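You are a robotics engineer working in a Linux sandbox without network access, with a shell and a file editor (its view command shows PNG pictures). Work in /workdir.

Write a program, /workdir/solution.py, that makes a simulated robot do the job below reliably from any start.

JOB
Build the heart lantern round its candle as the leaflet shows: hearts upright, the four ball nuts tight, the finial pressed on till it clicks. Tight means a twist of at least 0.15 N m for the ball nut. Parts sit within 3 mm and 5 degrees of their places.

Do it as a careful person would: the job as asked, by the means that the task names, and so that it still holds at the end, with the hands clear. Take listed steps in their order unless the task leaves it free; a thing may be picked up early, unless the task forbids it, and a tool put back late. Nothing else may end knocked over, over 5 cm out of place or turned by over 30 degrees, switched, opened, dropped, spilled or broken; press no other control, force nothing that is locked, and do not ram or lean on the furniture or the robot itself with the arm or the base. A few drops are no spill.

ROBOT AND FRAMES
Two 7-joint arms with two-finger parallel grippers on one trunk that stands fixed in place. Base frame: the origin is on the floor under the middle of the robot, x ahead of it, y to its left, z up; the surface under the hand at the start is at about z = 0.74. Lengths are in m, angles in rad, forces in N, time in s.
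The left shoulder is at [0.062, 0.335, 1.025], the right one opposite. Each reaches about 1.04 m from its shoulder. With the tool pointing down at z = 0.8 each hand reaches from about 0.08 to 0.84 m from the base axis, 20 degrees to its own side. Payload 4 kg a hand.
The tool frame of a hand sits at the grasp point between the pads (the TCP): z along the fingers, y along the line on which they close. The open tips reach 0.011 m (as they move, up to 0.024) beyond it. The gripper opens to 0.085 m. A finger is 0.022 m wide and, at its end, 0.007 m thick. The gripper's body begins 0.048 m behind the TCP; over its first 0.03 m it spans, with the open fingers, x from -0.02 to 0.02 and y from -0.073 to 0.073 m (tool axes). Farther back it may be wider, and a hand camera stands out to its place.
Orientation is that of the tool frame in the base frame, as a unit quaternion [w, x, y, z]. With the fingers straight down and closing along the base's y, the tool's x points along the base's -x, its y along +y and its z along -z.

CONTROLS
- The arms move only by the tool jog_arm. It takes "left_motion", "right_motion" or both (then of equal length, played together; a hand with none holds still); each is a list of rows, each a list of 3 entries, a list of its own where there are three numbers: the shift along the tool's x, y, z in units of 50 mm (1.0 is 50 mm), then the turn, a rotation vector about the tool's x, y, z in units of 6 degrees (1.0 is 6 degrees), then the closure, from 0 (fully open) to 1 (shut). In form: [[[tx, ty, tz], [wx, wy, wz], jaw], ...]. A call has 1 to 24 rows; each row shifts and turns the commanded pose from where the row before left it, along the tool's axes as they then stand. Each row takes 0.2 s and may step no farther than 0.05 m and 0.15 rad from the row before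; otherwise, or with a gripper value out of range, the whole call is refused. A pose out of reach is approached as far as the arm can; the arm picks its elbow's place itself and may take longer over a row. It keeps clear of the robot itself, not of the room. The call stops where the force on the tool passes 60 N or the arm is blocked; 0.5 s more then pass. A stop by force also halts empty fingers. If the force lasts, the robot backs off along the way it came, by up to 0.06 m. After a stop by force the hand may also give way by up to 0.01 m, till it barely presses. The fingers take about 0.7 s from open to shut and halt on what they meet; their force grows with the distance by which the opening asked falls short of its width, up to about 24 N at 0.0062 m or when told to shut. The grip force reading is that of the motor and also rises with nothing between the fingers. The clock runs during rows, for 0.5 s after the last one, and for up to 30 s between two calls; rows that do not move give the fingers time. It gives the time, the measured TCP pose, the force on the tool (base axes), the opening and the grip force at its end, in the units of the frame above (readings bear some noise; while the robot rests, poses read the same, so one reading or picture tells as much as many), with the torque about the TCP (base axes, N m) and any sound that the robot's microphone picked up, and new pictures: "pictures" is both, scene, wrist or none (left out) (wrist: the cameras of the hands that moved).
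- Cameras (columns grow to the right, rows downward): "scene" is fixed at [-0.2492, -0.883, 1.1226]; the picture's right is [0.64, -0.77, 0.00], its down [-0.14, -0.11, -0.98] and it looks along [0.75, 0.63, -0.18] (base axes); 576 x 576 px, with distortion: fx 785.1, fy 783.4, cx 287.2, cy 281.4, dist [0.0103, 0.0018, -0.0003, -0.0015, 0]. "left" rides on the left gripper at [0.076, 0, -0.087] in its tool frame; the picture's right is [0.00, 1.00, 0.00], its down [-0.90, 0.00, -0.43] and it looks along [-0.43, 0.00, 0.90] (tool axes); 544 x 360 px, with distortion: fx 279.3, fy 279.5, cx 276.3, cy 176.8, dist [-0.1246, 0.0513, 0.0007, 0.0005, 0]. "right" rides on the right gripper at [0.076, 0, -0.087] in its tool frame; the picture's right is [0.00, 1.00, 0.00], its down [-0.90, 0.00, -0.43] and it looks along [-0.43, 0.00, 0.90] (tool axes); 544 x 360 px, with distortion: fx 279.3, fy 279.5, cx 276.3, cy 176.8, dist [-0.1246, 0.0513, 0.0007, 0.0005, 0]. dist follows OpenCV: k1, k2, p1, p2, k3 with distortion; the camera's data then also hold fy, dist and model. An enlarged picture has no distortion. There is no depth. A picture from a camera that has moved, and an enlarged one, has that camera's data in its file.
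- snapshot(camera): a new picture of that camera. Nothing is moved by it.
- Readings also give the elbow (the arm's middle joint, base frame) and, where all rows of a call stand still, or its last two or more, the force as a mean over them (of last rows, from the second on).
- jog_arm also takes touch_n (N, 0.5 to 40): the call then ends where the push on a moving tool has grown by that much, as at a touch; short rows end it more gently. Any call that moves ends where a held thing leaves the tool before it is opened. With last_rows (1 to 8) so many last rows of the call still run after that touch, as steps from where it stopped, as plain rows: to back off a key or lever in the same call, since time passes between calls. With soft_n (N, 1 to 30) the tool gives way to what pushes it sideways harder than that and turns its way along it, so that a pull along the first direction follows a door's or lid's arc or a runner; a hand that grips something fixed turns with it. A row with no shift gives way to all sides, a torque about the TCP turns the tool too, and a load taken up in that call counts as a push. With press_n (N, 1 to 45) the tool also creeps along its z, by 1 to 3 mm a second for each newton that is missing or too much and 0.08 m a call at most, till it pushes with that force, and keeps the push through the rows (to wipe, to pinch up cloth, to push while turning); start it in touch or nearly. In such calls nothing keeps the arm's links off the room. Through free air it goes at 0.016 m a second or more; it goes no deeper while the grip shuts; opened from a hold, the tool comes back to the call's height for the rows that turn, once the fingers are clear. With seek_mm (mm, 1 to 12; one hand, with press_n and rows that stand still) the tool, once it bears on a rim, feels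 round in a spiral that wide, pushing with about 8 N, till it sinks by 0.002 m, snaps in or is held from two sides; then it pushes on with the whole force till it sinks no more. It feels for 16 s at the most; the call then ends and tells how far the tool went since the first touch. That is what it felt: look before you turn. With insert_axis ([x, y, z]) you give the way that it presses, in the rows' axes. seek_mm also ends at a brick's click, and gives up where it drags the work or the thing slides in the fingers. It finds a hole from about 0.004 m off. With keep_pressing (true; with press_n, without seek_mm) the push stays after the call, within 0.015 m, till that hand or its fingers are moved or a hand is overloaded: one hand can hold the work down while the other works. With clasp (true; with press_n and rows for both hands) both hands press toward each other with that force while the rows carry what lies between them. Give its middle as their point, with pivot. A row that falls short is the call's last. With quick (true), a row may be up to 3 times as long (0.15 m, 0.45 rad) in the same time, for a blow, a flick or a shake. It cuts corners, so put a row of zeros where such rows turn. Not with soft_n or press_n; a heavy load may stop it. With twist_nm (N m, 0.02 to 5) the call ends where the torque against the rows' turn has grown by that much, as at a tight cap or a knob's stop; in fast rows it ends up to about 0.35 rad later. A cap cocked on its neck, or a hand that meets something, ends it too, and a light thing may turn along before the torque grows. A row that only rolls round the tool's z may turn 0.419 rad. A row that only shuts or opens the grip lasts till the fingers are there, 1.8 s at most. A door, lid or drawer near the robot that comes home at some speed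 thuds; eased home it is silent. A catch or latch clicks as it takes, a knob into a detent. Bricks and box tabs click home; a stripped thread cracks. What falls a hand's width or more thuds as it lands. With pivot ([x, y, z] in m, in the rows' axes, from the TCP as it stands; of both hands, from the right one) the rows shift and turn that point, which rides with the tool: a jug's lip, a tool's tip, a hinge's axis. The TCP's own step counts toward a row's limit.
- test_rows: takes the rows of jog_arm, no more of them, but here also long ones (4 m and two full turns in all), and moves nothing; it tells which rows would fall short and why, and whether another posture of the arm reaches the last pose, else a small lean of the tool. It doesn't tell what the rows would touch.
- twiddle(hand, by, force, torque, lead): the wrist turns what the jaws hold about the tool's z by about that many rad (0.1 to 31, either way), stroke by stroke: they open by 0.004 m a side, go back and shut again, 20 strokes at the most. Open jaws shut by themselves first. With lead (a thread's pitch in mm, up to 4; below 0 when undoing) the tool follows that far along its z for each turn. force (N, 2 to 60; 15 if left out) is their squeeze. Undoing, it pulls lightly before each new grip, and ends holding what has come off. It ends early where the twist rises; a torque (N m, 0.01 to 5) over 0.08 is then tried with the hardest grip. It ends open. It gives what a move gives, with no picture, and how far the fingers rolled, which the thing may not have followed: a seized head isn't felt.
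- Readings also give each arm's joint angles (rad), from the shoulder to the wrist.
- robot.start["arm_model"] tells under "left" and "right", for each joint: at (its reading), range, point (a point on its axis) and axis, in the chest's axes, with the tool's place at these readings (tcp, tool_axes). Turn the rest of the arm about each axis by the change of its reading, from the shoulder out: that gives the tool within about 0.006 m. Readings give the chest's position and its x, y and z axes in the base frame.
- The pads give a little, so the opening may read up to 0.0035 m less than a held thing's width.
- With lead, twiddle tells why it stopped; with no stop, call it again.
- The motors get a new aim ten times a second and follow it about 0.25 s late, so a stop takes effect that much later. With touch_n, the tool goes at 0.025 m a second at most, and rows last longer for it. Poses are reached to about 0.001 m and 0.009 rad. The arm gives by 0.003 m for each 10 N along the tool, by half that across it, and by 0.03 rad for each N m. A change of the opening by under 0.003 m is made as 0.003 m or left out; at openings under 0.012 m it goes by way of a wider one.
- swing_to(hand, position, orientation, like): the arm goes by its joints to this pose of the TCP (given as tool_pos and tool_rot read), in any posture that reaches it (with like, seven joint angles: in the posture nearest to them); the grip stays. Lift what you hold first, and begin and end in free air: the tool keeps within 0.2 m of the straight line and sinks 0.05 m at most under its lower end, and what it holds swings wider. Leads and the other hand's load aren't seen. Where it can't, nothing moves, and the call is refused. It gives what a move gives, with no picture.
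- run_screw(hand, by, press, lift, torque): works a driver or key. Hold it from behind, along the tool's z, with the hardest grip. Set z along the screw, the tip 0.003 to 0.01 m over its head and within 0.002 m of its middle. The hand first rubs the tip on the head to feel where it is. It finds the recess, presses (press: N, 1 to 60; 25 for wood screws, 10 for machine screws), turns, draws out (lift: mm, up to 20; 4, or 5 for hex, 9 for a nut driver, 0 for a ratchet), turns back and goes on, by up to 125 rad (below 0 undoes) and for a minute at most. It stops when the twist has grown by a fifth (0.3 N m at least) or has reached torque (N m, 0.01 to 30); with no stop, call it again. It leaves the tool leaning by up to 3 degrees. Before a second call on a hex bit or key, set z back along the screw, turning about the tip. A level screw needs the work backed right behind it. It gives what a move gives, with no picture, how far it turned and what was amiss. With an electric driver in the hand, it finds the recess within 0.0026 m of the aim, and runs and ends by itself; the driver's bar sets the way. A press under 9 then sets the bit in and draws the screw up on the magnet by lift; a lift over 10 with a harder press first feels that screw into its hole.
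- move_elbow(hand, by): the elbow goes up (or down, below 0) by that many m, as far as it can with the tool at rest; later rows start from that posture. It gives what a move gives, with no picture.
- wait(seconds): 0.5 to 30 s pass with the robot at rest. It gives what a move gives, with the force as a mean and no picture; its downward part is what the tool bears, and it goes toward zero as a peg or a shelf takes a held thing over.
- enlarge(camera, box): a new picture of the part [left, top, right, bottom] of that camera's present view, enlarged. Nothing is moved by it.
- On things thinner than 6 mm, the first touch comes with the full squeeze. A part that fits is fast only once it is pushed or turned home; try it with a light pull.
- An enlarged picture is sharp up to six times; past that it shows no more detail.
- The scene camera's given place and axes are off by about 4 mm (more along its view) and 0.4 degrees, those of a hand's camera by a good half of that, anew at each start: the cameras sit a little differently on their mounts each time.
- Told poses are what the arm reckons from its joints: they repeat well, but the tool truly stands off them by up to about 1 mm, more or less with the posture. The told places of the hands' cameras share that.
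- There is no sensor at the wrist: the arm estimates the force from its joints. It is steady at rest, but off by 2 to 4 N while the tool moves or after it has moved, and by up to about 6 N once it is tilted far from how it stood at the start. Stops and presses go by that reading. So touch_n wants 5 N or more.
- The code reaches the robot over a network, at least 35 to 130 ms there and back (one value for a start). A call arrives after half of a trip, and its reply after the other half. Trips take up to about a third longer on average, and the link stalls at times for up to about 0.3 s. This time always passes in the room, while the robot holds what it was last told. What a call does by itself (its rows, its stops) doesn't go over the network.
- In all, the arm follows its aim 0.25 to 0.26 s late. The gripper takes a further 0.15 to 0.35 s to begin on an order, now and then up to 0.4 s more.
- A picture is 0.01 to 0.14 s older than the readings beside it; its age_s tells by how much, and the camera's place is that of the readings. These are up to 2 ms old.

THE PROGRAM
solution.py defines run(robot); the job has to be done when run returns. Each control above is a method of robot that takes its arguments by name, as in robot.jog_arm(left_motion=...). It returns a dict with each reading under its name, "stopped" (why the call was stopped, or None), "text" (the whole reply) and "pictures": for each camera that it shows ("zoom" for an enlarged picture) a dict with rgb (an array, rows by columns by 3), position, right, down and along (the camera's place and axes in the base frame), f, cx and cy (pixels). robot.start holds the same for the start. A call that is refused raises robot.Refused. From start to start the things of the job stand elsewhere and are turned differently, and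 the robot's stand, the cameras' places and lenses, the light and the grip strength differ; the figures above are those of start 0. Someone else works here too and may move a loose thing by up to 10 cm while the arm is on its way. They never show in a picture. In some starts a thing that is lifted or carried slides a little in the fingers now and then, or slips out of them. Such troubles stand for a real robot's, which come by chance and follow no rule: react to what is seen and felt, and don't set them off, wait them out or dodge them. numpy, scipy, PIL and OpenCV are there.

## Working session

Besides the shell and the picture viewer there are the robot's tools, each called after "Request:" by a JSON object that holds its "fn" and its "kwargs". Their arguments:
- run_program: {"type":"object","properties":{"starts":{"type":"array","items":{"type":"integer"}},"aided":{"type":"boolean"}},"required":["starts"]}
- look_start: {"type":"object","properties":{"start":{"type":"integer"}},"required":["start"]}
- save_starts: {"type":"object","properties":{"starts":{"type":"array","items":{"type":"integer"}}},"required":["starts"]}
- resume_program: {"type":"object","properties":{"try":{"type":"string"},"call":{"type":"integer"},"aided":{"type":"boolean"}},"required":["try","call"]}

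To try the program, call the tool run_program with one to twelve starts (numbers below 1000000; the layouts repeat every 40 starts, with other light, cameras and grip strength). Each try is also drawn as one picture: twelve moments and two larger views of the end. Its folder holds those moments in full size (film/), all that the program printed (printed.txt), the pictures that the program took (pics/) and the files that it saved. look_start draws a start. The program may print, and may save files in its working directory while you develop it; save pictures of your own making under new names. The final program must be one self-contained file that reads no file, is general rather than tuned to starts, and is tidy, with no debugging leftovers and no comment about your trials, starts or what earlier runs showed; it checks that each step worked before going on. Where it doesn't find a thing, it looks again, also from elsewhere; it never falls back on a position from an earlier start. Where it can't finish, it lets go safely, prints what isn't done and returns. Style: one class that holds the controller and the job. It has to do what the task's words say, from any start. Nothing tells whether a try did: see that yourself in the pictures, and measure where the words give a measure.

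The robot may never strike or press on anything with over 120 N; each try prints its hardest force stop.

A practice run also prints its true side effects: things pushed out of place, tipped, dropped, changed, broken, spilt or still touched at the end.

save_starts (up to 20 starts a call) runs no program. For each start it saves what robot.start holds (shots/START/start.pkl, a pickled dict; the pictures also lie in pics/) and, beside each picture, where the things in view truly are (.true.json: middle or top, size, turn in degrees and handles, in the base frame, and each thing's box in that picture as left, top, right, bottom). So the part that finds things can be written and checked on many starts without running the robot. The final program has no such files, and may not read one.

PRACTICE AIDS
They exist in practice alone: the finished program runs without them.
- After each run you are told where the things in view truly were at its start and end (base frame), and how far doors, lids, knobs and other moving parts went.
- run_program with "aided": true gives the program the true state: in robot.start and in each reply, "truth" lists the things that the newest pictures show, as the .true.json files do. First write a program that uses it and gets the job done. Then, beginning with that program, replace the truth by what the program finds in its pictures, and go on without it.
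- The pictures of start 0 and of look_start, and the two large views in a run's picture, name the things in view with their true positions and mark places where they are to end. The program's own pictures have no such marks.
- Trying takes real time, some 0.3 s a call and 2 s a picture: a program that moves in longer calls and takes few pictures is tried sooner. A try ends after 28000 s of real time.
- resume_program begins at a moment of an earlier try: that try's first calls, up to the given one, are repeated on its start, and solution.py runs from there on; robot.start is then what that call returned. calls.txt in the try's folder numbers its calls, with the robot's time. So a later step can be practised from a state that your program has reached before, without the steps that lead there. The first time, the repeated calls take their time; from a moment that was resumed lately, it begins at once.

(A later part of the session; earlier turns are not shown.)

```bash
cd /workdir && cat src/10_head.py src/20_kit.py
```

```text
"""Builds the heart lantern round its candle, step by step as the leaflet shows."""

from itertools import product
from types import SimpleNamespace

import cv2
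import numpy as np
from scipy.ndimage import distance_transform_edt, grey_erosion, map_coordinates
from scipy.optimize import differential_evolution, least_squares
from scipy.spatial.transform import Rotation

MM = 0.001
DEG = np.pi / 180
UP = np.array([0.0, 0.0, 1.0])
TABLE = 0.74
HANDS = ("left", "right")
OTHER = {"left": "right", "right": "left"}
ALL_ROUND = np.arange(24) * np.pi / 12
QUARTERS = np.arange(4) * np.pi / 2


# ---------------------------------------------------------------- geometry

def turn(vector):
    return cv2.Rodrigues(np.array(vector, float))[0]


def turn_of(matrix):
    return Rotation.from_matrix(matrix[:3, :3]).as_rotvec()


def frame(place=(0, 0, 0), rotation=None, yaw=0.0):
    pose = np.eye(4)
    pose[:3, :3] = turn(yaw * UP) if rotation is None else rotation
    pose[:3, 3] = place
    return pose


def inverse(pose):
    return frame(-pose[:3, :3].T @ pose[:3, 3], pose[:3, :3].T)


def apply(pose, points):
    return np.asarray(points) @ pose[:3, :3].T + pose[:3, 3]


def raised(pose, height):
    return frame(height * UP) @ pose


def backed(pose, way):
    """A tool pose drawn back along the fingers."""
    return pose @ frame(-way * UP)


def yaw_of(pose):
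    return np.arctan2(pose[1, 0], pose[0, 0])


def tilt_of(pose):
    return np.arccos(np.clip(pose[2, 2], -1, 1))


def wrap(angle, period=2 * np.pi):
    return (angle + period / 2) % period - period / 2


def apart(a, b):
    """Level distance between two poses."""
    return np.linalg.norm(a[:2, 3] - b[:2, 3])


def gap(a, b):
    """The distance and the angle between two poses."""
    return np.linalg.norm(a[:3, 3] - b[:3, 3]), np.linalg.norm(turn_of(inverse(a) @ b))


def blend(a, b, part):
    """The pose that lies part of the way from a to b."""
    change = inverse(a) @ b
    return a @ frame(part * change[:3, 3], turn(part * turn_of(change)))


def align(a, b):
    """The smallest rotation that turns direction a into direction b."""
    axis = np.cross(a, b)
    size = np.linalg.norm(axis)
    return turn(axis / max(size, 1e-12) * np.arctan2(size, np.dot(a, b)))


def downward(place, yaw=0.0, pitch=0.0):
    """A tool pose with the fingers down; a positive pitch lowers the camera's side."""
    return frame(place, turn(yaw * UP) @ turn([0, np.pi - pitch, 0]))


def disc(radius, z=0.0, x=0.0, y=0.0, count=48):
    angle = np.arange(count) * 2 * np.pi / count
    return np.column_stack([x + radius * np.cos(angle), y + radius * np.sin(angle),
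                            np.full(count, z)]) * MM


def drum(radius, height):
    """A cylinder with chamfered rims."""
    return np.vstack([disc(radius - 1), disc(radius, 1), disc(radius, height - 1), disc(radius - 1, height)])


def corners(xs, ys, zs):
    return lattice(xs, ys, zs) * MM


def square(half, z=0.0, x=0.0, y=0.0):
    return corners((x - half, x + half), (y - half, y + half), (z,))


def ball(radius, count=500):
    z = (2 * np.arange(count) + 1) / count - 1
    angle, ring = np.arange(count) * np.pi * (3 - 5 ** 0.5), np.sqrt(1 - z * z)
    return np.column_stack([ring * np.cos(angle), ring * np.sin(angle), z]) * radius * MM


def block(xs, ys, zs, rounding=0.0):
    """A solid between these bounds (mm), its upright edges rounded: (middle, half size, rounding)."""
    low, high = np.sort([xs, ys, zs], axis=1).T * MM
    return (low + high) / 2, (high - low) / 2, rounding * MM


def pillar(half, zs, rounded=False):
    return block((-half, half), (-half, half), zs, half if rounded else 0.0)


def filling(solid, spacing=0.009):
    """Points all over a solid's surface."""
    middle, half, rounding = solid
    points = lattice(*[np.linspace(-h, h, int(2 * h / spacing) + 2) for h in half])
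    points = points[(abs(points) > half - 1e-9).any(1)]
    if rounding:
        points[:, :2] *= rounding / np.maximum(np.hypot(*points[:, :2].T), rounding)[:, None]
    return points + middle


def distance(points, pose, solid):
    """Signed distance of points from a solid that stands at pose."""
    middle, half, rounding = solid
    out = abs(apply(inverse(pose), points) - middle) - half
    flat = out[..., :2] + rounding
    side = np.linalg.norm(np.maximum(flat, 0), axis=-1) + np.minimum(flat.max(-1), 0) - rounding
    return (np.hypot(np.maximum(side, 0), np.maximum(out[..., 2], 0))
            + np.minimum(np.maximum(side, out[..., 2]), 0))


def shadowed(eye, points, pose, solid, margin):
    """Which points a solid hides from the eye."""
    middle, half, _ = solid
    start = apply(inverse(pose), eye) - middle
    ray = apply(inverse(pose), points) - middle - start + 1e-12
    a, b = (-half - margin - start) / ray, (half + margin - start) / ray
    enter, leave = np.minimum(a, b).max(-1), np.maximum(a, b).min(-1)
    return (enter < leave) & (leave > 0) & (enter < 1 - 3 * margin / np.linalg.norm(ray, axis=-1))


def span(reach, step):
    """Steps from -reach to reach."""
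    return np.arange(-round(reach / step), round(reach / step) + 1) * step


def lattice(*axes):
    """All points with their coordinates from these ranges."""
    return np.stack(np.meshgrid(*axes, indexing="ij"), -1).reshape(-1, len(axes))


def steepest(layers):
    """The gradient, as a complex number, of whichever layer changes the most at each place."""
    slopes = np.array([np.gradient(layer, axis=0) + 1j * np.gradient(layer, axis=1) for layer in layers])
    return np.take_along_axis(slopes, abs(slopes).argmax(0)[None], 0)[0]


def trace(clouds, flats, spacing):
    """Points and short tangents along the joint outline of convex clouds; flats are their images."""
    rings = [cv2.convexHull(np.float32(flat), returnPoints=False)[:, 0] for flat in flats]
    rings = [np.r_[ring, ring[0]] for ring in rings]
    points, tangents = [], []
    for cloud, flat, ring in zip(clouds, flats, rings):
        run = np.r_[0, np.cumsum(np.linalg.norm(np.diff(flat[ring], axis=0), axis=1))]
        count = int(np.clip(run[-1] / spacing, 12, 600))
        along = (np.arange(count) + 0.5) / count * run[-1]
        here, ahead, behind = (
            np.column_stack([np.interp((along + offset) % run[-1], run, values)
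                             for values in np.hstack([cloud, flat])[ring].T]) for offset in (0, 0.3, -0.3))
        free = np.ones(count, bool)
        for other, hull in zip(flats, rings):
            if other is not flat:
                side, way = np.diff(other[hull], axis=0), here[:, None, 3:] - other[hull[:-1]]
                free &= (side[:, 0] * way[..., 1] < side[:, 1] * way[..., 0]).any(1)
        points.append(here[free, :3])
        tangents.append((ahead - behind)[free, :3])
    return np.vstack(points), np.vstack(tangents)


# ---------------------------------------------------------------- the gripper

OPENING = 0.0853
CAMERA = frame([0.0757, 0, -0.0866], turn([0, -25.5 * DEG, 0]) @ turn(90 * DEG * UP))


def tip_reach(width):
    """How far the fingertips reach beyond the TCP at this opening."""
    return np.sqrt(0.0575 ** 2 - (width / 2 - 0.0057) ** 2) - 0.033


def hand_solids(width):
    """The fingers, palm, cameras and wrist, in the tool frame."""
    pad, tip = width / 2 / MM, tip_reach(width) / MM
    knuckle = 64 + 10 * width / OPENING
    solids = [block((-21, 21), (-43, 43), (-103, -48)), pillar(39, (-220, -103), True),
              block((-56, -32), (-18, 18), (-121, -82)), block((30, 100), (-14, 14), (-125, -86)),
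              block((30, 82), (-47, 47), (-173, -148)), pillar(47, (-350, -220), True)]
    for side in (-1, 1):
        for half, inner, outer, zs in ((11, pad, pad + 7.5, (tip - 38, tip)),
                                       (11, pad + 7, pad + 14, (tip - 38, tip - 6)),
                                       (20, max(pad - 4, 1), pad + 14, (tip - 68, tip - 38)),
                                       (14, pad, min(pad + 36, knuckle), (tip - 62, tip - 38)),
                                       (14, 35, knuckle, (-98, tip - 62))):
            solids.append(block((-half, half), (side * inner, side * outer), zs))
    return solids


def pinch(height, width, yaw, pitch):
    """The tool pose, from a round thing's middle, that takes it there with the fingertips clear of the ground."""
    room, slope = height - 1.5 * MM, abs(np.sin(pitch))
    inset = min(0.011, 0.4 * room / max(slope, 0.01))
    depth = min((room - inset * slope) / np.cos(pitch), 0.0055)
    return downward([0, 0, 0], yaw, pitch) @ frame([np.sign(pitch) * (inset - 0.011), 0, depth - tip_reach(width)])

# ---------------------------------------------------------------- the kit (mm)
# A part's origin is the middle of its foot; a nut's is the middle of its ball, and the
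# finial's lies between its lobes. A post's grooves face its +x and +y, a panel's front its -y.

CORNERS = [(-55, -55), (55, -55), (55, 55), (-55, 55)]
PANELS = ("red panel", "pink panel")
PANEL = [block((-50.5, 50.5), (-2, 2), (0, 128))]
SOLIDS = {
    "leaflet": [block((-3, 40), (-215, 215), (0, 303))],
    "post rack": [block((-140, 140), (-115, 115), (0, 15))],
    "panel rack": [block((-150, 150), (-125, 125), (0, 30))],
    "base": [pillar(72, (0, 18))],
    "cup": [pillar(27, (0, 29), True)],
    "candle": [pillar(20, (0, 70), True), pillar(5, (70, 89), True)],
    "post": [pillar(5, (0, 12)), pillar(9, (12, 141)), pillar(3, (141, 156), True)],
    "red panel": PANEL,
    "pink panel": PANEL,
    "roof": [pillar(72, (0, 8)), pillar(34, (8, 14)), pillar(20, (14, 34))],
    "nut": [pillar(12, (-9, 12), True)],
    "finial": [block((-18, 18), (-7, 7), (-20, 8)), pillar(8, (-30, -20), True),
               pillar(3, (-39, -30), True)],
}

# Outlines to be found in pictures: (clouds of points whose convex hulls make up the shape, colour,
# +1 where the inside has more of that colour, -1 where it has less, 0 where either may be).
LOBE = np.vstack([ball(1) * [8.7, 7, 11.6] @ turn([0, -25.5 * DEG, 0]) + [0.0082, 0, -0.0033], -0.0244 * UP])
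FINIAL = [LOBE, LOBE * [-1, 1, 1], np.vstack([disc(8, -30), disc(8, -27), disc(4, -24)]),
          np.vstack([disc(4, -24), disc(4, -14)])]
LEAN = turn([0, 31 * DEG, 0])
POST_TOP = [corners(xs, ys, (141,)) for xs, ys in (((-9, 9), (-9, -2.6)), ((-9, -2.6), (-8.9, 9)),
                                                   ((-3, 4), (-3, 4)), ((2.6, 9), (2.6, 9)))]
PANEL_OUTLINE = ([([corners((-50.5, 50.5), (-2, 2), (6, 128))], "red", 1)]
                 + [([corners((x,), (-2, 2), (6, 128))], "red", 0) for x in (-50.5, 50.5)])
PANEL_ENDS = {side: [([corners((side * 50.5, side * 20), (-2, 2), (6, 128))], "red", 1),
                     ([corners((side * 50.5,), (-1.2, 1.2), (6,))], "red", 0),
                     ([corners((side * 50.5,), (-1.2, 1.2), (128,))], "any", 0)] for side in (-1, 1)}
OUTLINES = {
    "table": [([corners((0, 40), (-300, 300), (0,))], "white", 1)],
    "leaflet": [([corners((0, 60), (-210, 210), (0,)) @ LEAN], "white", 1)],
    "post rack": [([corners((-140, 140), (-115, 115), (15,))], "warm", 1)],
    "panel rack": [([corners((-150, 150), (-125, 125), (30,))], "warm", 1)],
    "base": [([square(72, 18)], "white", 1), ([disc(27.6, 18)], "white", -1)]
    + [([square(5.3, 18, x, y)], "white", -1) for x, y in CORNERS],
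    "roof": [([square(72, 8)], "white", 1), ([corners((-72, 72), (-72, 72), (0, 8))], "any", 0),
             ([disc(3.2, 34)], "white", -1)] + [([disc(3.6, 8, x, y)], "white", -1) for x, y in CORNERS],
    "cup": [([disc(26, 29)], "any", 0), ([disc(22, 29)], "any", 0), ([drum(27, 29)], "any", 0)],
    "candle": [([disc(19, 70)], "any", 0), ([drum(20, 70)], "any", 0)],
    "post": [(POST_TOP, "any", 0), ([corners((-9, 9), (-9, 9), (12, 141))], "any", 0)],
    "red panel": PANEL_OUTLINE,
    "pink panel": PANEL_OUTLINE,
    "stud": [([np.vstack([disc(3), disc(3, 5.5), disc(2, 7)])], "warm", 1)],
    "nut": [([ball(11.7)], "red", 1)],
    "finial": [(FINIAL, "red", 1)],
}

# Things that may fall over: how high their middle then lies, how far it is from their foot, and their outlines.
LYING = {"post": (9, 76.5), "candle": (20, 35), "red panel": (2, 64), "pink panel": (2, 64)}
FALLEN = {
    "post": [([corners((-9, 9), (-9, 9), (12, 141)), corners((-5, 5), (-5, 5), (0, 13)),
               np.vstack([disc(3, 140), disc(3, 156)])], "any", 0)],
    "candle": [([drum(20, 70), np.vstack([disc(2, 69), disc(4.5, 77), disc(1, 89)])], "any", 0)],
    **dict.fromkeys(PANELS, [([corners((-50.5, 50.5), (-2, 2), (0, 128))], "red", 1)]),
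}

# Points near a panel's rim at which the fingertips may take it, and how wide they come.
RIM = [(x, z) for x in np.linspace(-32, 32, 5) for z in np.linspace(18, 110, 6) if abs(x) == 32 or abs(z - 64) == 46]
RIM_OPENING = 0.034

NUT_HOLDS = [pinch(0.009, 0.024, yaw, 0) for yaw in ALL_ROUND]

# Points inside the hearts of the panels.
HEART = np.array([(x, 0, z) for x, z in ((-11, 6), (-7, 8), (-12, 1), (-6, 3), (-6, -4), (0, 0), (0, -5), (0, -10),
                                         (6, -4), (6, 3), (12, 1), (7, 8), (11, 6))]) * MM
HEARTS = {"red panel": 2 * HEART + 0.073 * UP,
          "pink panel": np.vstack([HEART + np.array([x, 0, z]) * MM for x, z in ((-17, 99), (17, 70), (-17, 41))])}

# How things rest on a level surface, the yaws (degrees) to try, and the least match that counts.
STANCES = {"leaflet": frame(rotation=LEAN), "nut": frame([0, 0, 0.009]),
           "finial": frame([0, 0, 0.007], turn([92.3 * DEG, 0, 0]))}
YAWS = {"leaflet": range(-24, 25, 2), "post rack": range(-30, 31, 2), "panel rack": range(-30, 31, 2),
        "base": range(-45, 45, 3), "roof": range(-45, 45, 3), "finial": range(0, 360, 10)}
MATCH = {"table": 0.15, "leaflet": 0.2, "post rack": 0.45, "panel rack": 0.45, "cup": 0.4}
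UPRIGHT_YAWS = {"candle": (0,), "post": range(0, 90, 10), **dict.fromkeys(PANELS, range(0, 180, 3))}
PLAY = {"cup": (3, 3, 0, 0, 0, 0), "candle": (3, 3, 0, 0, 0, 0), "nut": (3, 3, 0, 0, 0, 0),
        "finial": (3, 3, 0, 0, 0, 6), "post": (3, 3, 0, 0, 0, 2), "red panel": (2, 2, 0, 0, 0, 1),
        "pink panel": (2, 2, 0, 0, 0, 1)}
GIRTHS = {"base": 46.7, "cup": 54, "candle": 40, "post": 18, "red panel": 4, "pink panel": 4, "roof": 39, "nut": 24,
          "finial": (35.2, 14, 46.7)}
# How far a thing may swing (degrees), shift and sink in the fingers.
SLIDES = {"nut": (0, 3, 6), "red panel": (13, 1.2, 38), "pink panel": (13, 1.2, 38)}
COLOURS = {"white": [(0, 0.3, 0.7)], "warm": [(1, 0, -1)], "red": [(1, -1.6, 0.6)], "any": np.eye(3)}


def tipped(tilt):
    """The pose of a nut that lies on its side, its hole toward +x."""
    return frame([0, 0, 0.0113], turn([0, -tilt, 0]))


def middle_of(kind, pose):
    """The frame halfway along the body of a post, the candle or a panel."""
    return pose @ frame(LYING[kind][1] * MM * UP)


def lying(kind, slope=0.0):
    """The pose of a fallen thing with its middle over the origin and its top toward -y."""
    height, middle = np.array(LYING[kind]) * MM
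    height += 0.9 * middle * abs(np.sin(slope))
    return frame(height * UP, turn([np.pi / 2 - slope, 0, 0])) @ frame(-middle * UP)


def across(kind, shift, yaw, lean):
    """A hold across a post or candle that lies, so far from its middle toward its top."""
    radius, middle = np.array(LYING[kind]) * MM
    return frame((middle + shift) * UP, turn([-np.pi / 2, 0, 0])) @ pinch(radius, 2 * radius, yaw, lean)


def rim_hold(x, z, swing, flip, lean=0.0):
    """A hold on a panel with the fingertips at a point (mm) of its face, the hand swung from the top
    toward +x and leant out of the panel's plane."""
    return (frame([x * MM, 0, z * MM], turn([0, swing, 0])) @ frame(0.012 * UP, turn([lean, 0, 0]))
            @ downward((tip_reach(0.004) - 0.012) * UP, flip))


def fallen(kind, pose):
    return kind in FALLEN and tilt_of(pose) > 5 * DEG


def outlines_of(kind, pose):
    return (FALLEN if fallen(kind, pose) else OUTLINES)[kind]


def play_of(kind, pose):
    """How far (mm, degrees) a resting thing may be from where it seems to be."""
    return np.array(PLAY[kind] if kind in PLAY and not fallen(kind, pose) else (3, 3, 0, 0, 0, 2))


def skin(kind):
    """Points all over a thing."""
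    return np.vstack([filling(solid) for solid in SOLIDS[kind]])


def girth(kind, hold):
    """How wide a thing is between the fingers; hold is the tool's pose in its frame."""
    return np.broadcast_to(GIRTHS[kind], 3)[abs(hold[:3, 1]).argmax()] * MM


def opening(kind, hold):
    """How wide the fingers have to be on their way to a hold."""
    aside = abs(hold[1, 3]) if kind in PANELS else 0
    return girth(kind, hold) + max(0.017, 2 * aside + 0.007)


def settled(kind, hold):
    """The hold as it is once a thing with flat faces has come to lie between the pads."""
    if kind not in ("post", "red panel", "pink panel"):
        return hold
    grip = inverse(hold)
    normal = grip[:3, abs(grip[1, :3]).argmax()]
    grip = frame(rotation=align(normal, [0, np.sign(normal[1]), 0])) @ grip
    return inverse(frame([0, -grip[1, 3], 0]) @ grip)


class Trouble(Exception):
    """A step didn't work out."""


class Slip(Trouble):
    """A thing came out of the fingers."""


class Stuck(Trouble):
    """A step didn't work out, and another try wouldn't help."""
```

```bash
cd /workdir && cat src/60_handle.py
```

```text
    # ------------------------------------------------------------ taking and putting

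    def holds(self, thing):
        """The tool poses, in the thing's frame, with which it may be taken."""
        level = frame(rotation=thing.pose[:3, :3].T)
        if thing.kind == "base":
            return [frame(yaw=side) @ downward([0, 0.0486, 0.028], yaw) for side in QUARTERS for yaw in (0, np.pi)]
        if thing.kind in ("post", "candle") and fallen(thing.kind, thing.pose):
            shifts = np.array([0, 0.35, -0.35, 0.7, -0.7]) * LYING[thing.kind][1] * MM
            return [frame(yaw=roll * DEG) @ backed(across(thing.kind, shift, yaw, lean * DEG), abs(roll) * 0.35 * MM)
                    for shift, yaw, lean, roll in product(shifts, QUARTERS[1::2], (0, -12, 12, -24, -36), (0, -14, 14))]
        if thing.kind in PANELS:
            return [frame(0.015 * UP, turn([lean * DEG, 0, 0])) @ downward(height * UP, yaw)
                    for height in (0.1, 0.107) for yaw in (0, np.pi) for lean in sorted(range(-8, 9), key=abs)]
        if thing.kind == "nut":
            height = 0.009 if tilt_of(thing.pose) < 10 * DEG else 0.011
            return [level @ pinch(height, 0.024, yaw, lean * DEG) @ frame([aside, 0, -abs(aside * np.sin(lean * DEG))])
                    for lean in (0, -6, 6, -12, 12, -18, -24, -30) for aside in (0, 0.005, -0.005) for yaw in ALL_ROUND
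                    if abs(lean) < 15 or not aside]
        if thing.kind == "finial":
            return [frame(middle * UP) @ level @ pinch(0.007, width, yaw_of(thing.pose) + yaw + flip, lean * DEG)
                    for middle, width, yaw in ((0, 0.035, np.pi / 2), (-0.0156, 0.047, 0))
                    for flip in (0, np.pi) for lean in range(30, -31, -6)]
        height, yaws, leans = {"cup": (0.037, ALL_ROUND, (0, -6, -12)), "candle": (0.066, ALL_ROUND, (0, -6, -12, -18)),
                               "post": (0.14, QUARTERS, (0, -3, -6, -9)), "roof": (0.038, QUARTERS, (0,))}[thing.kind]
        return [downward([0, 0, height], yaw, lean * DEG) for yaw in yaws for lean in leans]

    def cramp(self, thing, pose, hold):
        """How short of room the open hand is on its way to a hold on a thing at this pose."""
        body, tool = self.body(opening(thing.kind, hold)), pose @ hold
        room = self.clearance([backed(tool, way) for way in (0.008, 0.03, 0.06)], body, [thing], 0.008)
        touching = room < MM or self.clearance([raised(tool, MM)], body, [thing], 0.003) < 0.002
        return np.inf if touching else 60 * (0.008 - room)

    def effort(self, hand, thing, pose, holds):
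        """How awkward the easiest of these holds is, on a thing at this pose."""
        least = np.inf
        for strain, k in sorted((self.strain(hand, pose @ hold), k) for k, hold in enumerate(holds)
                                if self.reaches(hand, pose @ hold) and self.reaches(hand, raised(pose @ hold, 0.05))):
            if strain < least:
                least = min(least, strain + self.cramp(thing, pose, holds[k]))
        return least

    def plan(self, hand, thing, goals, holds=None):
        """The best way to take a thing so that it can be put at one of the goals: (merit, hold, goal)."""
        best, middle = (-np.inf, None, None), thing.pose @ frame(skin(thing.kind).mean(0))
        for hold in holds or self.holds(thing):
            pose, grip = thing.pose @ hold, settled(thing.kind, hold)
            if not (self.reaches(hand, pose) and self.reaches(hand, self.lifted(thing, pose))):
                continue
            merit = (-self.strain(hand, pose) - 2 * (np.pi - tilt_of(pose)) - 30 * girth(thing.kind, hold)
                     - 3 * apart(pose, middle))
            if merit < best[0]:
                continue
            merit -= self.cramp(thing, thing.pose, hold)
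            for strain, k in sorted((self.strain(hand, goal @ grip), k) for k, goal in enumerate(goals)
                                    if self.reaches(hand, raised(goal @ grip, 0.02))):
                if merit - strain > best[0] and (total := merit - strain - self.cramp(thing, goals[k], grip)) > best[0]:
                    best = (total, hold, goals[k])
        return best

    @staticmethod
    def lifted(thing, pose):
        """The tool pose at which a thing is free of what it stood in."""
        if thing.kind in PANELS:
            return backed(pose, 0.03)
        return raised(pose, 0.016 if thing.kind == "post" else 0.012)

    def settle(self, hand, pose):
        if gap(self.aim[hand], pose)[0] < 0.006 and gap(self.aim[hand], pose)[1] < 5 * DEG:
            self.move(hand, pose, rest=1)
        else:
            self.travel(hand, pose)

    def feel(self, hand, goal, force=8.0):
        """Moves straight toward the goal till something is touched; gives the distance left."""
        self.move(hand, goal, step=0.005, touch_n=force)
        return np.linalg.norm(self.tool(hand)[:3, 3] - goal[:3, 3])

    def grasp(self, hand, thing, goals, holds=None):
        """Finds the thing, comes down on it and shuts the fingers; gives the goal that suits the grip."""
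        holds = holds or self.holds(thing)
        for _ in range(4):
            _, hold, goal = self.plan(hand, thing, goals, holds)
            if hold is None:
                raise Trouble(f"there is no room or reach to take the {thing.kind}")
            width, spread, before = girth(thing.kind, hold), opening(thing.kind, hold), thing.pose
            over = -apply(inverse(hold), skin(thing.kind))[:, 2].min()
            self.jaw[hand] = 1 - spread / OPENING
            aside = frame([0, 0.03 * (thing.kind in PANELS), 0])
            self.settle(hand, backed(thing.pose @ hold, max(over + 0.035, 0.06)) @ aside)
            self.spot(hand, thing)
            if apart(before, thing.pose) > 0.005:
                continue
            pose = thing.pose @ hold
            self.follow(hand, [self.leaned(hand, backed(pose, max(over + way, 0.025))) for way in (0.034, 0.028)])
            if self.feel(hand, pose) < 0.003 and abs(self.set_jaw(hand, 0) - width + 0.0015) < 0.003:
                thing.grip = inverse(settled(thing.kind, inverse(thing.pose) @ self.tool(hand)))
                self.held[hand] = thing
                return goal
            self.release(hand, spread)
            holds = [other for other in holds if gap(other, hold)[1] > 20 * DEG] or holds
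        raise Trouble(f"the {thing.kind} couldn't be taken")

    def release(self, hand, spread=None):
        """Opens the fingers and draws the hand back."""
        self.set_jaw(hand, spread or opening(self.held[hand].kind, inverse(self.held[hand].grip)))
        self.held[hand] = None
        self.follow(hand, [self.leaned(hand, backed(self.aim[hand], way)) for way in np.linspace(0.01, 0.05, 4)])

    def take(self, hand, thing, goals, holds=None):
        """Grasps a thing and draws it from where it stands; gives the goal that suits the grip."""
        self.use(hand)
        goal = self.grasp(hand, thing, goals, holds)
        thing.on = None
        self.move(hand, self.lifted(thing, self.aim[hand]), step=0.006)
        return goal

    def carry(self, hand, pose):
        """Brings the held thing to a pose."""
        self.settle(hand, pose @ inverse(self.held[hand].grip))

    def sight(self, hand, slides=None, more=()):
        """How the held thing lies in the fingers, in which it may have slid or swung: (grip, share seen)."""
        thing, cell = self.held[hand], 0.6 * MM
        outlines = [*(PANEL_ENDS[np.sign(thing.grip[0, 0])] if thing.kind in PANELS else OUTLINES[thing.kind]), *more]
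        cloud = np.vstack([cloud for clouds, _, _ in outlines for cloud in clouds])
        view, covers = self.look_at(hand, apply(self.tool(hand) @ thing.grip, cloud), 0.012), self.obstacles()
        swing, shift, sink = slides or SLIDES.get(thing.kind, (9, 2.4, 20))
        swings = span(swing * DEG, 1.2 * DEG)
        poses = [view.tool @ frame(rotation=turn([0, angle, 0])) @ thing.grip for angle in swings]
        aside, down = lattice(span(shift * MM, cell), np.arange(-5, sink * MM / cell) * cell).T
        shifts = np.outer(aside, view.tool[:3, 0]) - np.outer(down, UP)
        scores = (self.match([view], outlines, poses, shifts, cell, covers)
                  - np.outer(abs(swings), 0.7 + 300 * abs(down) * (sink < 30))
                  - 25 * abs(aside) / shift - 50 * abs(down) / sink)
        k, j = np.unravel_index(scores.argmax(), scores.shape)
        play = (shift, 0.7, 2, *np.multiply((0.7, 2, 0.7), swing > 0))
        still, slid = (self.fit([view], outlines, start, play, view.tool, 0.002, covers)
                       for start in (view.tool @ thing.grip, frame(shifts[j]) @ poses[k]))
        pose, share = still if still[1] > slid[1] - 0.03 else slid
        return inverse(view.tool) @ pose, share

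    def inspect(self, hand, **options):
        """Notes how the held thing lies in the fingers; gives its pose."""
        thing = self.held[hand]
        grip, share = self.sight(hand, **options)
        if share < (0.7 if thing.kind in PANELS else 0.4):
            raise Trouble(f"the {thing.kind} isn't seen in the fingers")
        thing.grip = grip
        return self.seen[hand] @ grip

    def set_down(self, hand, goal):
        """Stands the held thing on a surface."""
        thing = self.held[hand]
        self.carry(hand, raised(goal, 0.02))
        self.feel(hand, raised(goal, -0.006) @ inverse(thing.grip), 5)
        thing.pose = goal
        self.release(hand)

    def line_up(self, hand, goal, height):
        """Turns the held thing, so high over the goal, as the goal asks; gives the aim that brings it there."""
        thing = self.held[hand]
        for _ in range(3):
            pose = self.inspect(hand)
            if gap(pose, goal)[1] < 0.7 * DEG:
                break
            self.move(hand, raised(goal, height) @ inverse(thing.grip), step=0.005, rest=1)
        lever = pose[:3, 3] - (pose @ inverse(thing.grip))[:3, 3]
        return frame(goal[:3, 3] - lever, self.aim[hand][:3, :3])

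    def steer(self, hand, goal, home, heights, tolerance):
        """Lowers the held thing through these heights till a picture has it right over the goal;
        gives the aim that takes it from there to the goal."""
        for _ in range(4):
            self.follow(hand, [raised(home, height) for height in heights], rest=1)
            miss = apply(inverse(goal), (self.look(hand).tool @ self.held[hand].grip)[:3, 3])
            home = raised(self.aim[hand], -miss[2])
            if (abs(miss[:2]) < tolerance).all():
                break
            home = frame(goal[:3, :2] @ -miss[:2] * 0.7) @ home
        return home

    def insert(self, hand, seat, depth, force):
        """Pushes the held thing into its seat (a pose in the base's frame), which is so deep."""
        thing, base = self.held[hand], self.one("base")
        for _ in range(4):
            self.carry(hand, raised(base.pose @ seat, depth + 0.012))
            if thing.kind != "roof":
                self.spot(hand, self.landmark())
            home = self.line_up(hand, base.pose @ seat, depth + 0.012)
            self.move(hand, raised(home, depth + 0.004), step=0.005)
            self.feel(hand, raised(home, -0.006), force)
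            if thing.kind == "finial" and self.tool(hand)[2, 3] > home[2, 3] + 0.003:
                self.follow(hand, [self.aim[hand]], rest=2, press_n=10, seek_mm=4)
            if self.tool(hand)[2, 3] < home[2, 3] + 0.003:
                self.build_in(thing, seat)
                return
            self.move(hand, raised(home, depth + 0.012), step=0.006)
        raise Trouble(f"the {thing.kind} didn't go into its seat")

    def seated(self, kind, corner):
        """The post or nut at a corner of the lantern."""
        return min((thing for thing in self.all(kind) if thing.built),
                   key=lambda thing: np.linalg.norm(thing.seat[:2, 3] / MM - CORNERS[corner]))

    def build_in(self, thing, seat):
        """Notes that a thing is part of the lantern, and by which step."""
        thing.on, thing.seat, thing.built = self.one("base"), seat, self.step
        thing.pose = thing.on.pose @ seat
```

```bash
cd /workdir && cat t3.py t42.py; cat dev.py; cat build.py; cat x_c.py; ls runs/041_start212 | head -80; tail -40 runs/041_start212/log.txt
```

```text
import json,sv
from lantern import *
import lantern
def jview(f):
    d=json.load(open(f[:-4]+'.json')); d['rgb']=cv2.imread(f)[:,:,::-1]
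    s=LanternBuilder.__new__(LanternBuilder); s.mount={'left':np.eye(4)}; s.reading={'left_grip_width':0.085}
    return s.view_of('left',d)
def orth(v,c,z,half,res,yaw=0):
    g=np.arange(-half,half,res); X,Y=np.meshgrid(g,g)
    P=apply(frame([c[0],c[1],z],yaw=yaw),np.stack([-Y,-X,0*X],-1))
    u=LanternBuilder.project(v,P).astype(np.float32)
    return cv2.remap(v.rgb[:,:,::-1].astype(np.uint8),u[...,0],u[...,1],cv2.INTER_CUBIC)
def grid(im,step):
    im=im.copy(); n=im.shape[0]//2
    for k in range(-40,41):
        p=int(n+k*step); ov=im.copy(); cv2.line(ov,(p,0),(p,9999),(255,255,0),1); cv2.line(ov,(0,p),(9999,p),(255,255,0),1); im=cv2.addWeighted(ov,.6 if k==0 else .2,im,.4 if k==0 else .8,0)
    return im
if __name__=='__main__':
    v=jview('runs/003_start0/pics/022_zoom.png')
    m=(v.rgb[...,0]>2.2*v.rgb[...,1]); ys,xs=np.nonzero(m)
    ray=v.eye[:3,:3]@np.r_[(np.array([xs.mean(),ys.mean()])-v.middle)/v.focus,1]; c=v.eye[:3,3]+ray*(0.7475-v.eye[2,3])/ray[2]; print(c,v.eye[:3,3])
    a=grid(orth(v,c,0.7475,0.035,0.0001,np.radians(-137)),50)
    V=sv.load(0)
    b=grid(orth(V[0],(0.59,-0.301),0.778,0.0875,0.00025,np.radians(4)),40)
    cv2.imwrite('v/a.png',np.hstack([a,b]))
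    for k in (0,9,11,13):
        print(k,[ (t['name'],t['centre'],t['size'],t['yaw'],t['tilt']) for v in sv.load(k) for t in v.truth or [] if 'finial' in t['name']][:1])
def cview(run,k,ck,hand='left',width=0.05):
    """k-th picture taken (1-based)"""
    import pickle,glob
    d=pickle.load(open(ck if '/' in ck else f'runs/{run}/ckpt_{ck}.pkl','rb'))
    s=LanternBuilder.__new__(LanternBuilder); s.__dict__.update(d); s.reading[hand+'_grip_width']=width
    f=pics(run)[k-1]; p=json.load(open(f[:-4]+'.json')); p['rgb']=cv2.imread(f)[:,:,::-1]
    return s,s.view_of(hand,p)
def pics(run):
    import glob
    return sorted([f for f in glob.glob(f'runs/{run}/pics/*.png') if '/000_' not in f],key=lambda f:int(f.split('/')[-1].split('_')[0]))
def fits(run,off=0):
    import pickle
    out={}; P=pics(run)
    with open(f'runs/{run}/fits.pkl','rb') as f:
        while True:
            try: d=pickle.load(f)
            except EOFError: return out
            d['files']=[P[v['npic']-1+off] for v in d['views']]; out[d['n']]=d
def fviews(d): return [SimpleNamespace(**v,rgb=np.float32(cv2.imread(f)[:,:,::-1]),layers={}) for v,f in zip(d['views'],d['files'])]
S=LanternBuilder.__new__(LanternBuilder)
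def polar(v,T,z,r0,r1,res=0.02):
    r=np.arange(r0,r1,res); a=np.arange(0,360,.5)*DEG
    P=np.stack([np.outer(r,np.cos(a)),np.outer(r,np.sin(a)),np.full((len(r),len(a)),z)],-1)*MM
    u=np.float32(LanternBuilder.project(v,apply(T,P))); im=cv2.remap(v.rgb[:,:,::-1].astype(np.uint8),u,None,cv2.INTER_CUBIC)
    for k in range(int(r0)+1,int(r1)+1):
        y=int((k-r0)/res); cv2.line(im,(0,y),(720,y),(255,255,0),1); cv2.putText(im,str(k),(2,y-2),0,.4,(0,255,255))
    return im
import t3,sys
from lantern import *
S=t3.S
run,n=sys.argv[1],int(sys.argv[2]); d=t3.fits(run)[n]; views=t3.fviews(d); ims=[]
for v in views:
    im=cv2.resize(v.rgb[:,:,::-1].astype(np.uint8),None,fx=1,fy=1)
    rows=S.edges(v,d['outlines'],d['out'][0],0.001,d['covers'])
    for P,r in zip(S.project(v,apply(d['out'][0],rows[:,:3])),rows):
        ok=r[8]>5 and abs((P-r[5:7])@r[3:5])*r[7]<max(.0005,.8*r[7])
        cv2.circle(im,tuple(np.int32(P*16)),12,(0,255,0) if ok else (255,0,255),-1,cv2.LINE_AA,4)
    ims.append(im[:357]); print(np.round(v.tool[:3,3]*1e3,1),np.degrees(yaw_of(v.tool)).round())
cv2.imwrite("v/a.png",np.hstack(ims) if len(ims)<4 else np.vstack([np.hstack(ims[:2]),np.hstack(ims[2:4])]))
import pickle, time, os, sys, traceback
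np.set_printoptions(suppress=True, linewidth=200)
def brief(T): return f"({T[0,3]*1e3:.1f},{T[1,3]*1e3:.1f},{T[2,3]*1e3:.1f}) y{np.degrees(yaw_of(T)):.1f} t{np.degrees(min(tilt_of(T),np.pi-tilt_of(T))):.1f}"
class Dev(LanternBuilder):
    ncall=0; nfit=0; npic=0; verbose=True; draw=True; maxtr=14; maxt=2500
    def __init__(s,robot,resume=None):
        s.t0=time.time(); Dev.me=s
        if resume:
            s.__dict__.update(pickle.load(open('/workdir/runs/%s/ckpt_%s.pkl'%tuple(resume.split('/')),'rb'))); s.robot=robot
            robot.start['pictures']=s.pics0; s.t0=time.time(); s.npic=0; s.__dict__.setdefault('bias',{h:np.zeros(3) for h in HANDS})
            s.wall=s.fixtures[1][0][1,3]; s.chest=frame(s.reading['chest position'],np.array(s.reading['chest axes']).T); s.__dict__.setdefault('seen',dict(s.aim)); s.__dict__.setdefault('shunned',[]); s.__dict__.setdefault('sounds',''); s.ntr=0
            for t in s.things:
                if not hasattr(t,'on'): t.on=s.one('base') if t.built else None
                if not hasattr(t,'lost'): t.lost=False; t.built|=t.kind=='base' and hasattr(s,'site')
        else:
            LanternBuilder.__init__(s,robot); s.pics0=robot.start['pictures']
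            s.tag='%d'%(abs(hash(tuple(robot.start['right_tool_pos'])))%1000)
    def save(s,name,quiet=False):
        d={k:v for k,v in s.__dict__.items() if k!='robot'}
        pickle.dump(d,open(f'ckpt_{name}.pkl','wb')); line=f'== CKPT {name} call {s.ncall} t {s.reading["t"]} real {time.time()-s.t0:.0f}'
        s.log(line,not quiet)
    def log(s,line,loud=True):
        open('log.txt','a').write(line+'\n')
        if loud: print(line)
    def call(s,control,**a):
        try: r=LanternBuilder.call(s,control,**a)
        except s.robot.Refused as e: s.log(f'  REFUSED {control} {str(e)[:200]}'); raise
        s.ncall+=1
        if control in('snapshot','enlarge'): s.npic+=1; return r
        h=a.get('hand') or ('left' if 'left_motion' in a else 'right')
        ex={k:v for k,v in r.items() if k not in('text','pictures','t','stopped','truth') and not k.startswith(('left_','right_','chest','stopped')) and 'joints allow' not in k and not k.startswith(('hardest press','stops so far'))}
        opt={k:(round(v,3) if isinstance(v,float) else v) for k,v in a.items() if not k.endswith('motion') and k not in('hand','insert_axis','pivot','position','orientation','like')}
        ex={k:v for k,v in ex.items() if not(control=='move_elbow' and 'out of reach' in k)}
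        loud=s.verbose is True or ex or (r['stopped'] and 'as much as was asked' not in r['stopped']) or (s.verbose and 'touch_n' in a and s.held[h])
        if control=='twiddle' and not s.verbose: loud=False
        s.log(' '.join(map(str,[f"  #{s.ncall} t{r['t']:.0f} {h[0]} {'' if control=='jog_arm' else control}",brief(s.tool(h)),'F',r[h+'_contact_force'],'Mz',r[h+'_wrist_torque'][2],'w%.1f'%(r[h+'_grip_width']*1e3),'q%.1f,%.1f'%tuple(r[h+'_joint angles'][2::4]),'E%.0f'%(1e3*(s.wall-r['left_elbow'][1])) if h=='left' and s.wall-r['left_elbow'][1]<.11 else '',opt or '',(r['stopped'] or '').replace('stopped in row','STOP').replace('the force on the tool changed by as much as was asked','touch').split('; the commanded')[0].replace(' (left hand)','').replace(' (right hand)','')[:200],ex or ''])),loud)
        return r
    def view_of(s,hand,picture):
        v=LanternBuilder.view_of(s,hand,picture); v.n=s.ncall; v.npic=s.npic; return v
    def fit(s,views,outlines,pose,play,pivot=None,reach=0.004,covers=(),**k):
        out=LanternBuilder.fit(s,views,outlines,pose,play,pivot,reach,covers,**k); s.nfit+=1
        bare=[{k:x for k,x in vars(v).items() if k not in('rgb','layers')} for v in views]
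        with open('fits.pkl','ab') as f: pickle.dump(dict(n=s.nfit,views=bare,outlines=outlines,pose=pose,play=play,pivot=pivot,reach=reach,covers=covers,out=out),f)
        who=sys._getframe(1).f_code.co_name.replace('<genexpr>','sight')
        d=inverse(frame(pose[:3,3]))@out[0]
        s.log(f'  fit{s.nfit} {who} #{s.ncall} {brief(out[0])} d {np.round(d[:3,3]*1e3,1)} q{out[1]:.2f}',s.verbose or out[1]<0.5)
        if s.draw:
            ims=[]
            for v in views[-2:]:
                im=cv2.resize(v.rgb[:,:,::-1].astype(np.uint8),None,fx=1.5,fy=1.5,interpolation=cv2.INTER_CUBIC)
                rows=s.edges(v,outlines,out[0],0.001,covers)
                for P,r in zip(s.project(v,apply(out[0],rows[:,:3])),rows):
                    ok=r[8]>5 and abs((P-r[5:7])@r[3:5])*r[7]<max(.0005,.8*r[7])
                    cv2.circle(im,tuple(np.int32(((P+.5)*1.5-.5)*16)),12,(0,255,0) if ok else (255,0,255),-1,cv2.LINE_AA,4)
                ims.append(im[:536])
            cv2.imwrite(f'fit{s.nfit:03d}_{who}.jpg',np.hstack(ims),[1,88])
        return out
    def recover(s,thing):
        a=thing.pose; n=s.ncall; LanternBuilder.recover(s,thing); s.log(f'  RECOVERED {thing.kind} #{n}-{s.ncall} {brief(a)} -> {brief(thing.pose)}')
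    def locate(s,views,kind,*a):
        out=LanternBuilder.locate(s,views,kind,*a); s.log(f'  locate {kind} {out[0]:.2f} {brief(out[1])}',s.verbose and len(views)>1); return out
    def regroup(s):
        s.ntr=getattr(s,'ntr',0)+1
        if s.ntr>s.maxtr or s.reading['t']>s.maxt: raise Stuck('dev cap')
        s.call('snapshot',camera='scene'); s.npic+=0; s.save(f'trouble{s.ntr}',quiet=True); LanternBuilder.regroup(s)
    goal=None
    def enter_grooves(s,hand,goal):
        s.goal=goal; s.log(f'  GROOVES {brief(goal)} vs base {np.round((inverse(s.one("base").pose@s.held[hand].seat)@goal)[:2,3]*1e3,2)} {np.degrees(yaw_of(inverse(s.one("base").pose@s.held[hand].seat)@goal)):.2f}',False)
        try: out=LanternBuilder.enter_grooves(s,hand,goal)
        finally: s.goal=None
        if out is None: s.log(f'  CAUGHT #{s.ncall}'); s.scene(goal[:3,3]+.1*UP,.12)
        return out
    def look(s,hand):
        v=LanternBuilder.look(s,hand)
        if s.goal is not None:
            d=inverse(s.goal)@v.tool@s.held[hand].grip; s.log(f'  MISS {np.round(d[:3,3]*1e3,2)} rot {np.round(np.degrees(turn_of(d)),2)}',False)
        return v
    def sight(s,hand,*a,**k):
        g=s.held[hand].grip; out=LanternBuilder.sight(s,hand,*a,**k); d=gap(g,out[0])
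        s.log(f'  SIGHT #{s.ncall} {s.held[hand].kind} {np.round((out[0]-g)[:3,3]*1e3,1)} {np.degrees(d[1]):.1f}deg q{out[1]:.2f}',d[0]>.005)
        return out
    def examine(s,nut):
        LanternBuilder.examine(s,nut); s.log(f'  EXAMINE #{s.ncall} {brief(nut.pose)} tilt {np.degrees(tilt_of(nut.pose)):.0f}',tilt_of(nut.pose)>.1)
    def scene(s,point,half):
        v=LanternBuilder.view_of(s,'left',s.pics0['scene']); u=s.project(v,np.array(point),v.told); r=half*v.focus[0]/apply(inverse(v.told),point)[2]
        return s.call('enlarge',camera='scene',box=[int(np.clip(x,0,576)) for x in(u[0]-r,u[1]-r,u[0]+r,u[1]+r)])
    def truth(s,name,r=None): return [t for t in (r or s.reading).get('truth',[]) if t['name'].endswith(name)]
def _init(e,*a):
    Exception.__init__(e,*a); s=Dev.me; s.log(f'  TROUBLE #{s.ncall} {a[0]} | '+'>'.join([f.name for f in traceback.extract_stack()][:-1][-5:]))
Trouble.__init__=_init
NAMES=[x[0] for x in LanternBuilder.steps(SimpleNamespace(done=[],**dict.fromkeys('survey place_base fit_cup fit_candle fit_post fit_panel fit_roof fit_nut tighten fit_finial'.split())))]
def stretch(s,first,last):
    s.done=NAMES[:NAMES.index(first)]
    while last not in s.done:
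        if s.attempt(s.advance):
            print('GAVE UP in',s.step); s.call('snapshot',camera='scene'); s.look('left'); s.look('right'); s.save('trouble'); return False
        s.save(s.step.replace(' ','_'),quiet=True)
    return True
def layout(s):
    p=np.r_[s.front,s.one('panel rack').pose[:2,3],s.one('post rack').pose[:2,3]]
    return int(np.argmin([np.linalg.norm(p-q) for q in np.load('/workdir/racks.npy')]))
def lay(s,hand,t,place,lean,height=0.004):
    """dev only: leans a thing over and lets it fall"""
    goal=s.take(hand,t,[place@frame(yaw=y) for y in ((0,np.pi) if t.kind in PANELS else QUARTERS)])
    s.carry(hand,raised(goal,.02)); s.move(hand,frame(goal[:3,3]+height*UP,turn(np.array(lean)*DEG)@goal[:3,:3])@inverse(t.grip),step=.01)
    t.pose=s.aim[hand]@t.grip; s.release(hand,.05); t.lost=True; s.park(hand); s.call('snapshot',camera='scene')
def true(s,name):
    return [(np.round(np.array(t['centre'])*1e3,1).tolist(),t['yaw'],t.get('tilt')) for t in s.reading.get('truth',[]) if name in t['name']]
def mid(t): return brief(middle_of(t.kind,t.pose))
class Dropper(Dev):
    """dev only: lets a panel go on its way, to practise the recovery"""
    part=None
    def find_grooves(s,hand,side,seat):
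        if s.part is not None:
            t=s.held[hand]; goal=s.one('base').pose@seat@frame([0,0,.182])@inverse(t.grip)
            over,across=s.route(hand,s.aim[hand],goal,s.body(.004,t)); n=max(1,round(s.part*len(across))); s.part=None
            s.move(hand,s.leaned(hand,over[0])); s.follow(hand,across[:n-1] or across[:1]); s.jaw[hand]=.6; s.follow(hand,across[n-1:n+1],rest=2)
            t.pose,t.lost,s.held[hand]=s.aim[hand]@t.grip,True,None; raise Trouble('dropped on purpose at '+brief(t.pose))
        return Dev.find_grooves(s,hand,side,seat)
def _recover(s,thing):
    a=thing.pose; n=s.ncall; LanternBuilder.recover(s,thing); f=(lambda p:brief(middle_of(thing.kind,p))) if thing.kind in LYING else brief
    s.log(f'  RECOVERED {thing.kind} #{n}-{s.ncall} {f(a)} -> {f(thing.pose)}')
    if thing.kind in PANELS: s.scene(middle_of(thing.kind,thing.pose)[:3,3],.16); s.save(f'found{s.ncall}',quiet=True)
Dev.recover=_recover
def _rim(s,p):
    r=LanternBuilder.rim_plan(s,p)
    if r: T=p.pose@r[1]; s.log(f'  RIM #{s.ncall} {r[0]} tips {np.round(apply(r[1],.0244*UP)[::2]*1e3)} head {np.degrees(np.arctan2(T[1,2],T[0,2])):.0f} down {-np.degrees(np.arcsin(T[2,2])):.0f} lean {np.degrees(np.arcsin(abs(r[1][1,2]))):.0f}')
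    return r
Dev.rim_plan=_rim
def _jaw(s,hand,w):
    out=LanternBuilder.set_jaw(s,hand,w)
    if sys._getframe(1).f_code.co_name in('lift_by_rim','walk_round'): s.scene(s.aim[hand][:3,3],.14); s.look(hand)
    return out
Dev.set_jaw=_jaw
def _walk(s,hand):
    p=s.held[hand]; s.scene(s.aim[hand][:3,3],.16); LanternBuilder.walk_round(s,hand); s.log(f'  STOOD #{s.ncall} {mid(p)} hold {np.round(inverse(p.grip)[:3,3]*1e3,1)}')
Dev.walk_round=_walk
import glob,sys
src=''.join(open(f).read() for f in sorted(glob.glob('/workdir/src/*.py')))
open('/workdir/lantern.py','w').write(src)
if len(sys.argv)>1:
    src+='\n\n'+open('/workdir/dev.py').read()+'\n\n'+open(sys.argv[1]).read()
open('/workdir/solution.py','w').write(src)
compile(src,'solution.py','exec')
def run(robot):
    s=Dev(robot); s.verbose=False; s.maxt=3500
    if stretch(s,'finding the parts','the finial'): print('DONE')
    s.attempt(s.withdraw); s.save('end')
calls.txt
ckpt_end.pkl
ckpt_finding_the_parts.pkl
ckpt_post_1.pkl
ckpt_post_2.pkl
ckpt_post_3.pkl
ckpt_the_base.pkl
ckpt_the_candle.pkl
ckpt_the_cup.pkl
ckpt_trouble.pkl
ckpt_trouble1.pkl
ckpt_trouble2.pkl
ckpt_trouble3.pkl
ckpt_trouble4.pkl
ckpt_trouble5.pkl
ckpt_trouble6.pkl
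ckpt_trouble7.pkl
film
film.png
fit001_calibrate.jpg
fit002_calibrate.jpg
fit003_survey.jpg
fit004_survey.jpg
fit005_spot.jpg
fit006_spot.jpg
fit007_confirm.jpg
fit008_spot.jpg
fit009_spot.jpg
fit010_spot.jpg
fit011_spot.jpg
fit012_sight.jpg
fit013_sight.jpg
fit014_sight.jpg
fit015_sight.jpg
fit016_spot.jpg
fit017_spot.jpg
fit018_sight.jpg
fit019_sight.jpg
fit020_spot.jpg
fit021_spot.jpg
fit022_sight.jpg
fit023_sight.jpg
fit024_spot.jpg
fit025_spot.jpg
fit026_sight.jpg
fit027_sight.jpg
fit028_spot.jpg
fit029_spot.jpg
fit030_sight.jpg
fit031_sight.jpg
fit032_sight.jpg
fit033_sight.jpg
fit034_spot.jpg
fit035_sight.jpg
fit036_sight.jpg
fit037_sight.jpg
fit038_sight.jpg
fit039_sight.jpg
fit040_sight.jpg
fit041_sight.jpg
fit042_sight.jpg
fit043_sight.jpg
fit044_sight.jpg
fit045_sight.jpg
fit046_sight.jpg
fit047_sight.jpg
fit048_sight.jpg
fit049_sight.jpg
fit050_sight.jpg
fits.pkl
log.txt
pics
printed.txt
solution.py
  locate post 0.52 (788.0,207.2,747.1) y-8.0 t76.0
  locate post 0.49 (758.0,204.7,832.4) y12.0 t55.0
  locate post 0.46 (785.0,201.7,744.6) y-12.0 t55.0
  locate post 0.43 (791.0,141.2,742.4) y-140.0 t30.0
  #285 t496 l  (784.4,105.5,1110.3) y-77.4 t25.9 F [-0.5, -2.5, -0.1] Mz 0.21 w0.0 q-0.1,1.0    
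  #286 t499 l  (785.0,105.8,950.6) y-75.3 t13.2 F [0.2, -3.1, 1.3] Mz 0.13 w0.0 q-0.1,1.0    
  #288 t502 l  (799.5,125.1,949.2) y0.7 t15.0 F [-0.3, -2.6, 0.4] Mz 0.19 w0.0 q0.0,-0.3    
  #289 t503 l  (799.5,125.0,949.7) y0.7 t15.1 F [-0.3, -2.6, 0.4] Mz 0.17 w0.0 q0.0,-0.3    
  #291 t504 l  (799.3,124.8,949.7) y0.7 t15.1 F [-0.3, -2.7, 0.4] Mz 0.18 w0.0 q0.0,-0.3    
  #292 t507 l  (784.4,144.1,949.8) y74.6 t12.3 F [0.9, -0.5, 0.5] Mz 0.09 w0.0 q0.2,-1.5    
  fit47 sight #293 (784.8,184.0,794.3) y-1.9 t63.8 d [  5.8 -11.3  10.2] q0.24
  fit48 sight #293 (779.5,47.8,732.6) y178.0 t68.9 d [  0.5   1.  -14.6] q0.27
  #294 t509 l  (784.3,144.7,949.7) y74.6 t12.3 F [1.0, -0.5, 0.5] Mz 0.06 w0.0 q0.2,-1.5    
  #295 t514 l  (791.4,133.9,950.6) y-75.2 t13.0 F [0.2, -1.8, 0.7] Mz 0.1 w0.0 q-0.1,1.0    
  #297 t515 l  (791.7,133.1,949.2) y-75.1 t13.1 F [0.0, -1.8, 0.7] Mz 0.13 w0.0 q-0.1,1.0    
  #298 t518 l  (806.4,152.0,948.6) y0.5 t14.9 F [1.6, -3.5, 1.3] Mz 0.15 w0.0 q0.0,-0.2    
  #300 t519 l  (806.0,152.2,950.0) y0.5 t14.9 F [1.6, -3.5, 1.3] Mz 0.16 w0.0 q0.0,-0.2    
  #301 t523 l  (790.7,171.2,950.5) y74.8 t12.4 F [0.8, -3.6, 0.9] Mz 0.11 w0.0 q0.2,-1.5    
  fit49 sight #302 (788.9,224.6,737.6) y-3.5 t90.0 d [ -2.1   0.1 -11.4] q0.98
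  fit50 sight #302 (779.6,71.9,737.6) y176.5 t90.0 d [ -0.7   0.  -11.4] q0.98
  RECOVERED post #190-302 (482.6,119.7,966.3) y-55.4 t0.3 -> (784.3,148.3,737.6) y-3.5 t90.0
  #303 t526 l  (791.4,172.0,1079.2) y74.8 t20.9 F [0.8, -2.1, 1.7] Mz 0.11 w0.0 q0.2,-1.5    
  #304 t529 l  (449.5,384.4,1079.6) y-0.0 t0.3 F [0.2, -1.7, 0.9] Mz 0.07 w0.0 q-0.0,0.1    
  TROUBLE #304 there is no room or reach to take the post | turn_over>stage>shift>take>grasp
== CKPT trouble3 call 305 t 529.1 real 804
  TROUBLE #305 there is no room or reach to take the post | turn_over>stage>shift>take>grasp
== CKPT trouble4 call 306 t 529.1 real 808
  TROUBLE #306 there is no room or reach to take the post | turn_over>stage>shift>take>grasp
== CKPT trouble5 call 307 t 529.1 real 812
  TROUBLE #307 there is no room or reach to take the post | turn_over>stage>shift>take>grasp
== CKPT trouble6 call 308 t 529.1 real 816
  TROUBLE #308 there is no room or reach to take the post | turn_over>stage>shift>take>grasp
== CKPT trouble7 call 309 t 529.1 real 820
  TROUBLE #309 there is no room or reach to take the post | turn_over>stage>shift>take>grasp
== CKPT trouble call 312 t 529.1 real 824
  #313 t538 l  (450.5,384.7,1079.9) y0.1 t0.2 F [0.2, -1.8, 1.2] Mz 0.06 w0.0 q-0.0,0.1    
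  #314 t539 l  (450.5,384.7,1079.9) y0.1 t0.2 F [0.3, -1.9, 1.3] Mz 0.04 w0.0 q-0.0,0.1    
  #315 t540 r  (450.5,-385.5,1080.6) y0.1 t0.2 F [0.1, -0.6, -0.6] Mz 0.08 w63.6 q0.1,0.2    
  #316 t541 r  (450.5,-385.5,1080.6) y0.1 t0.2 F [0.1, -0.6, -0.6] Mz 0.08 w63.6 q0.1,0.2    
== CKPT end call 316 t 541.3 real 829
```

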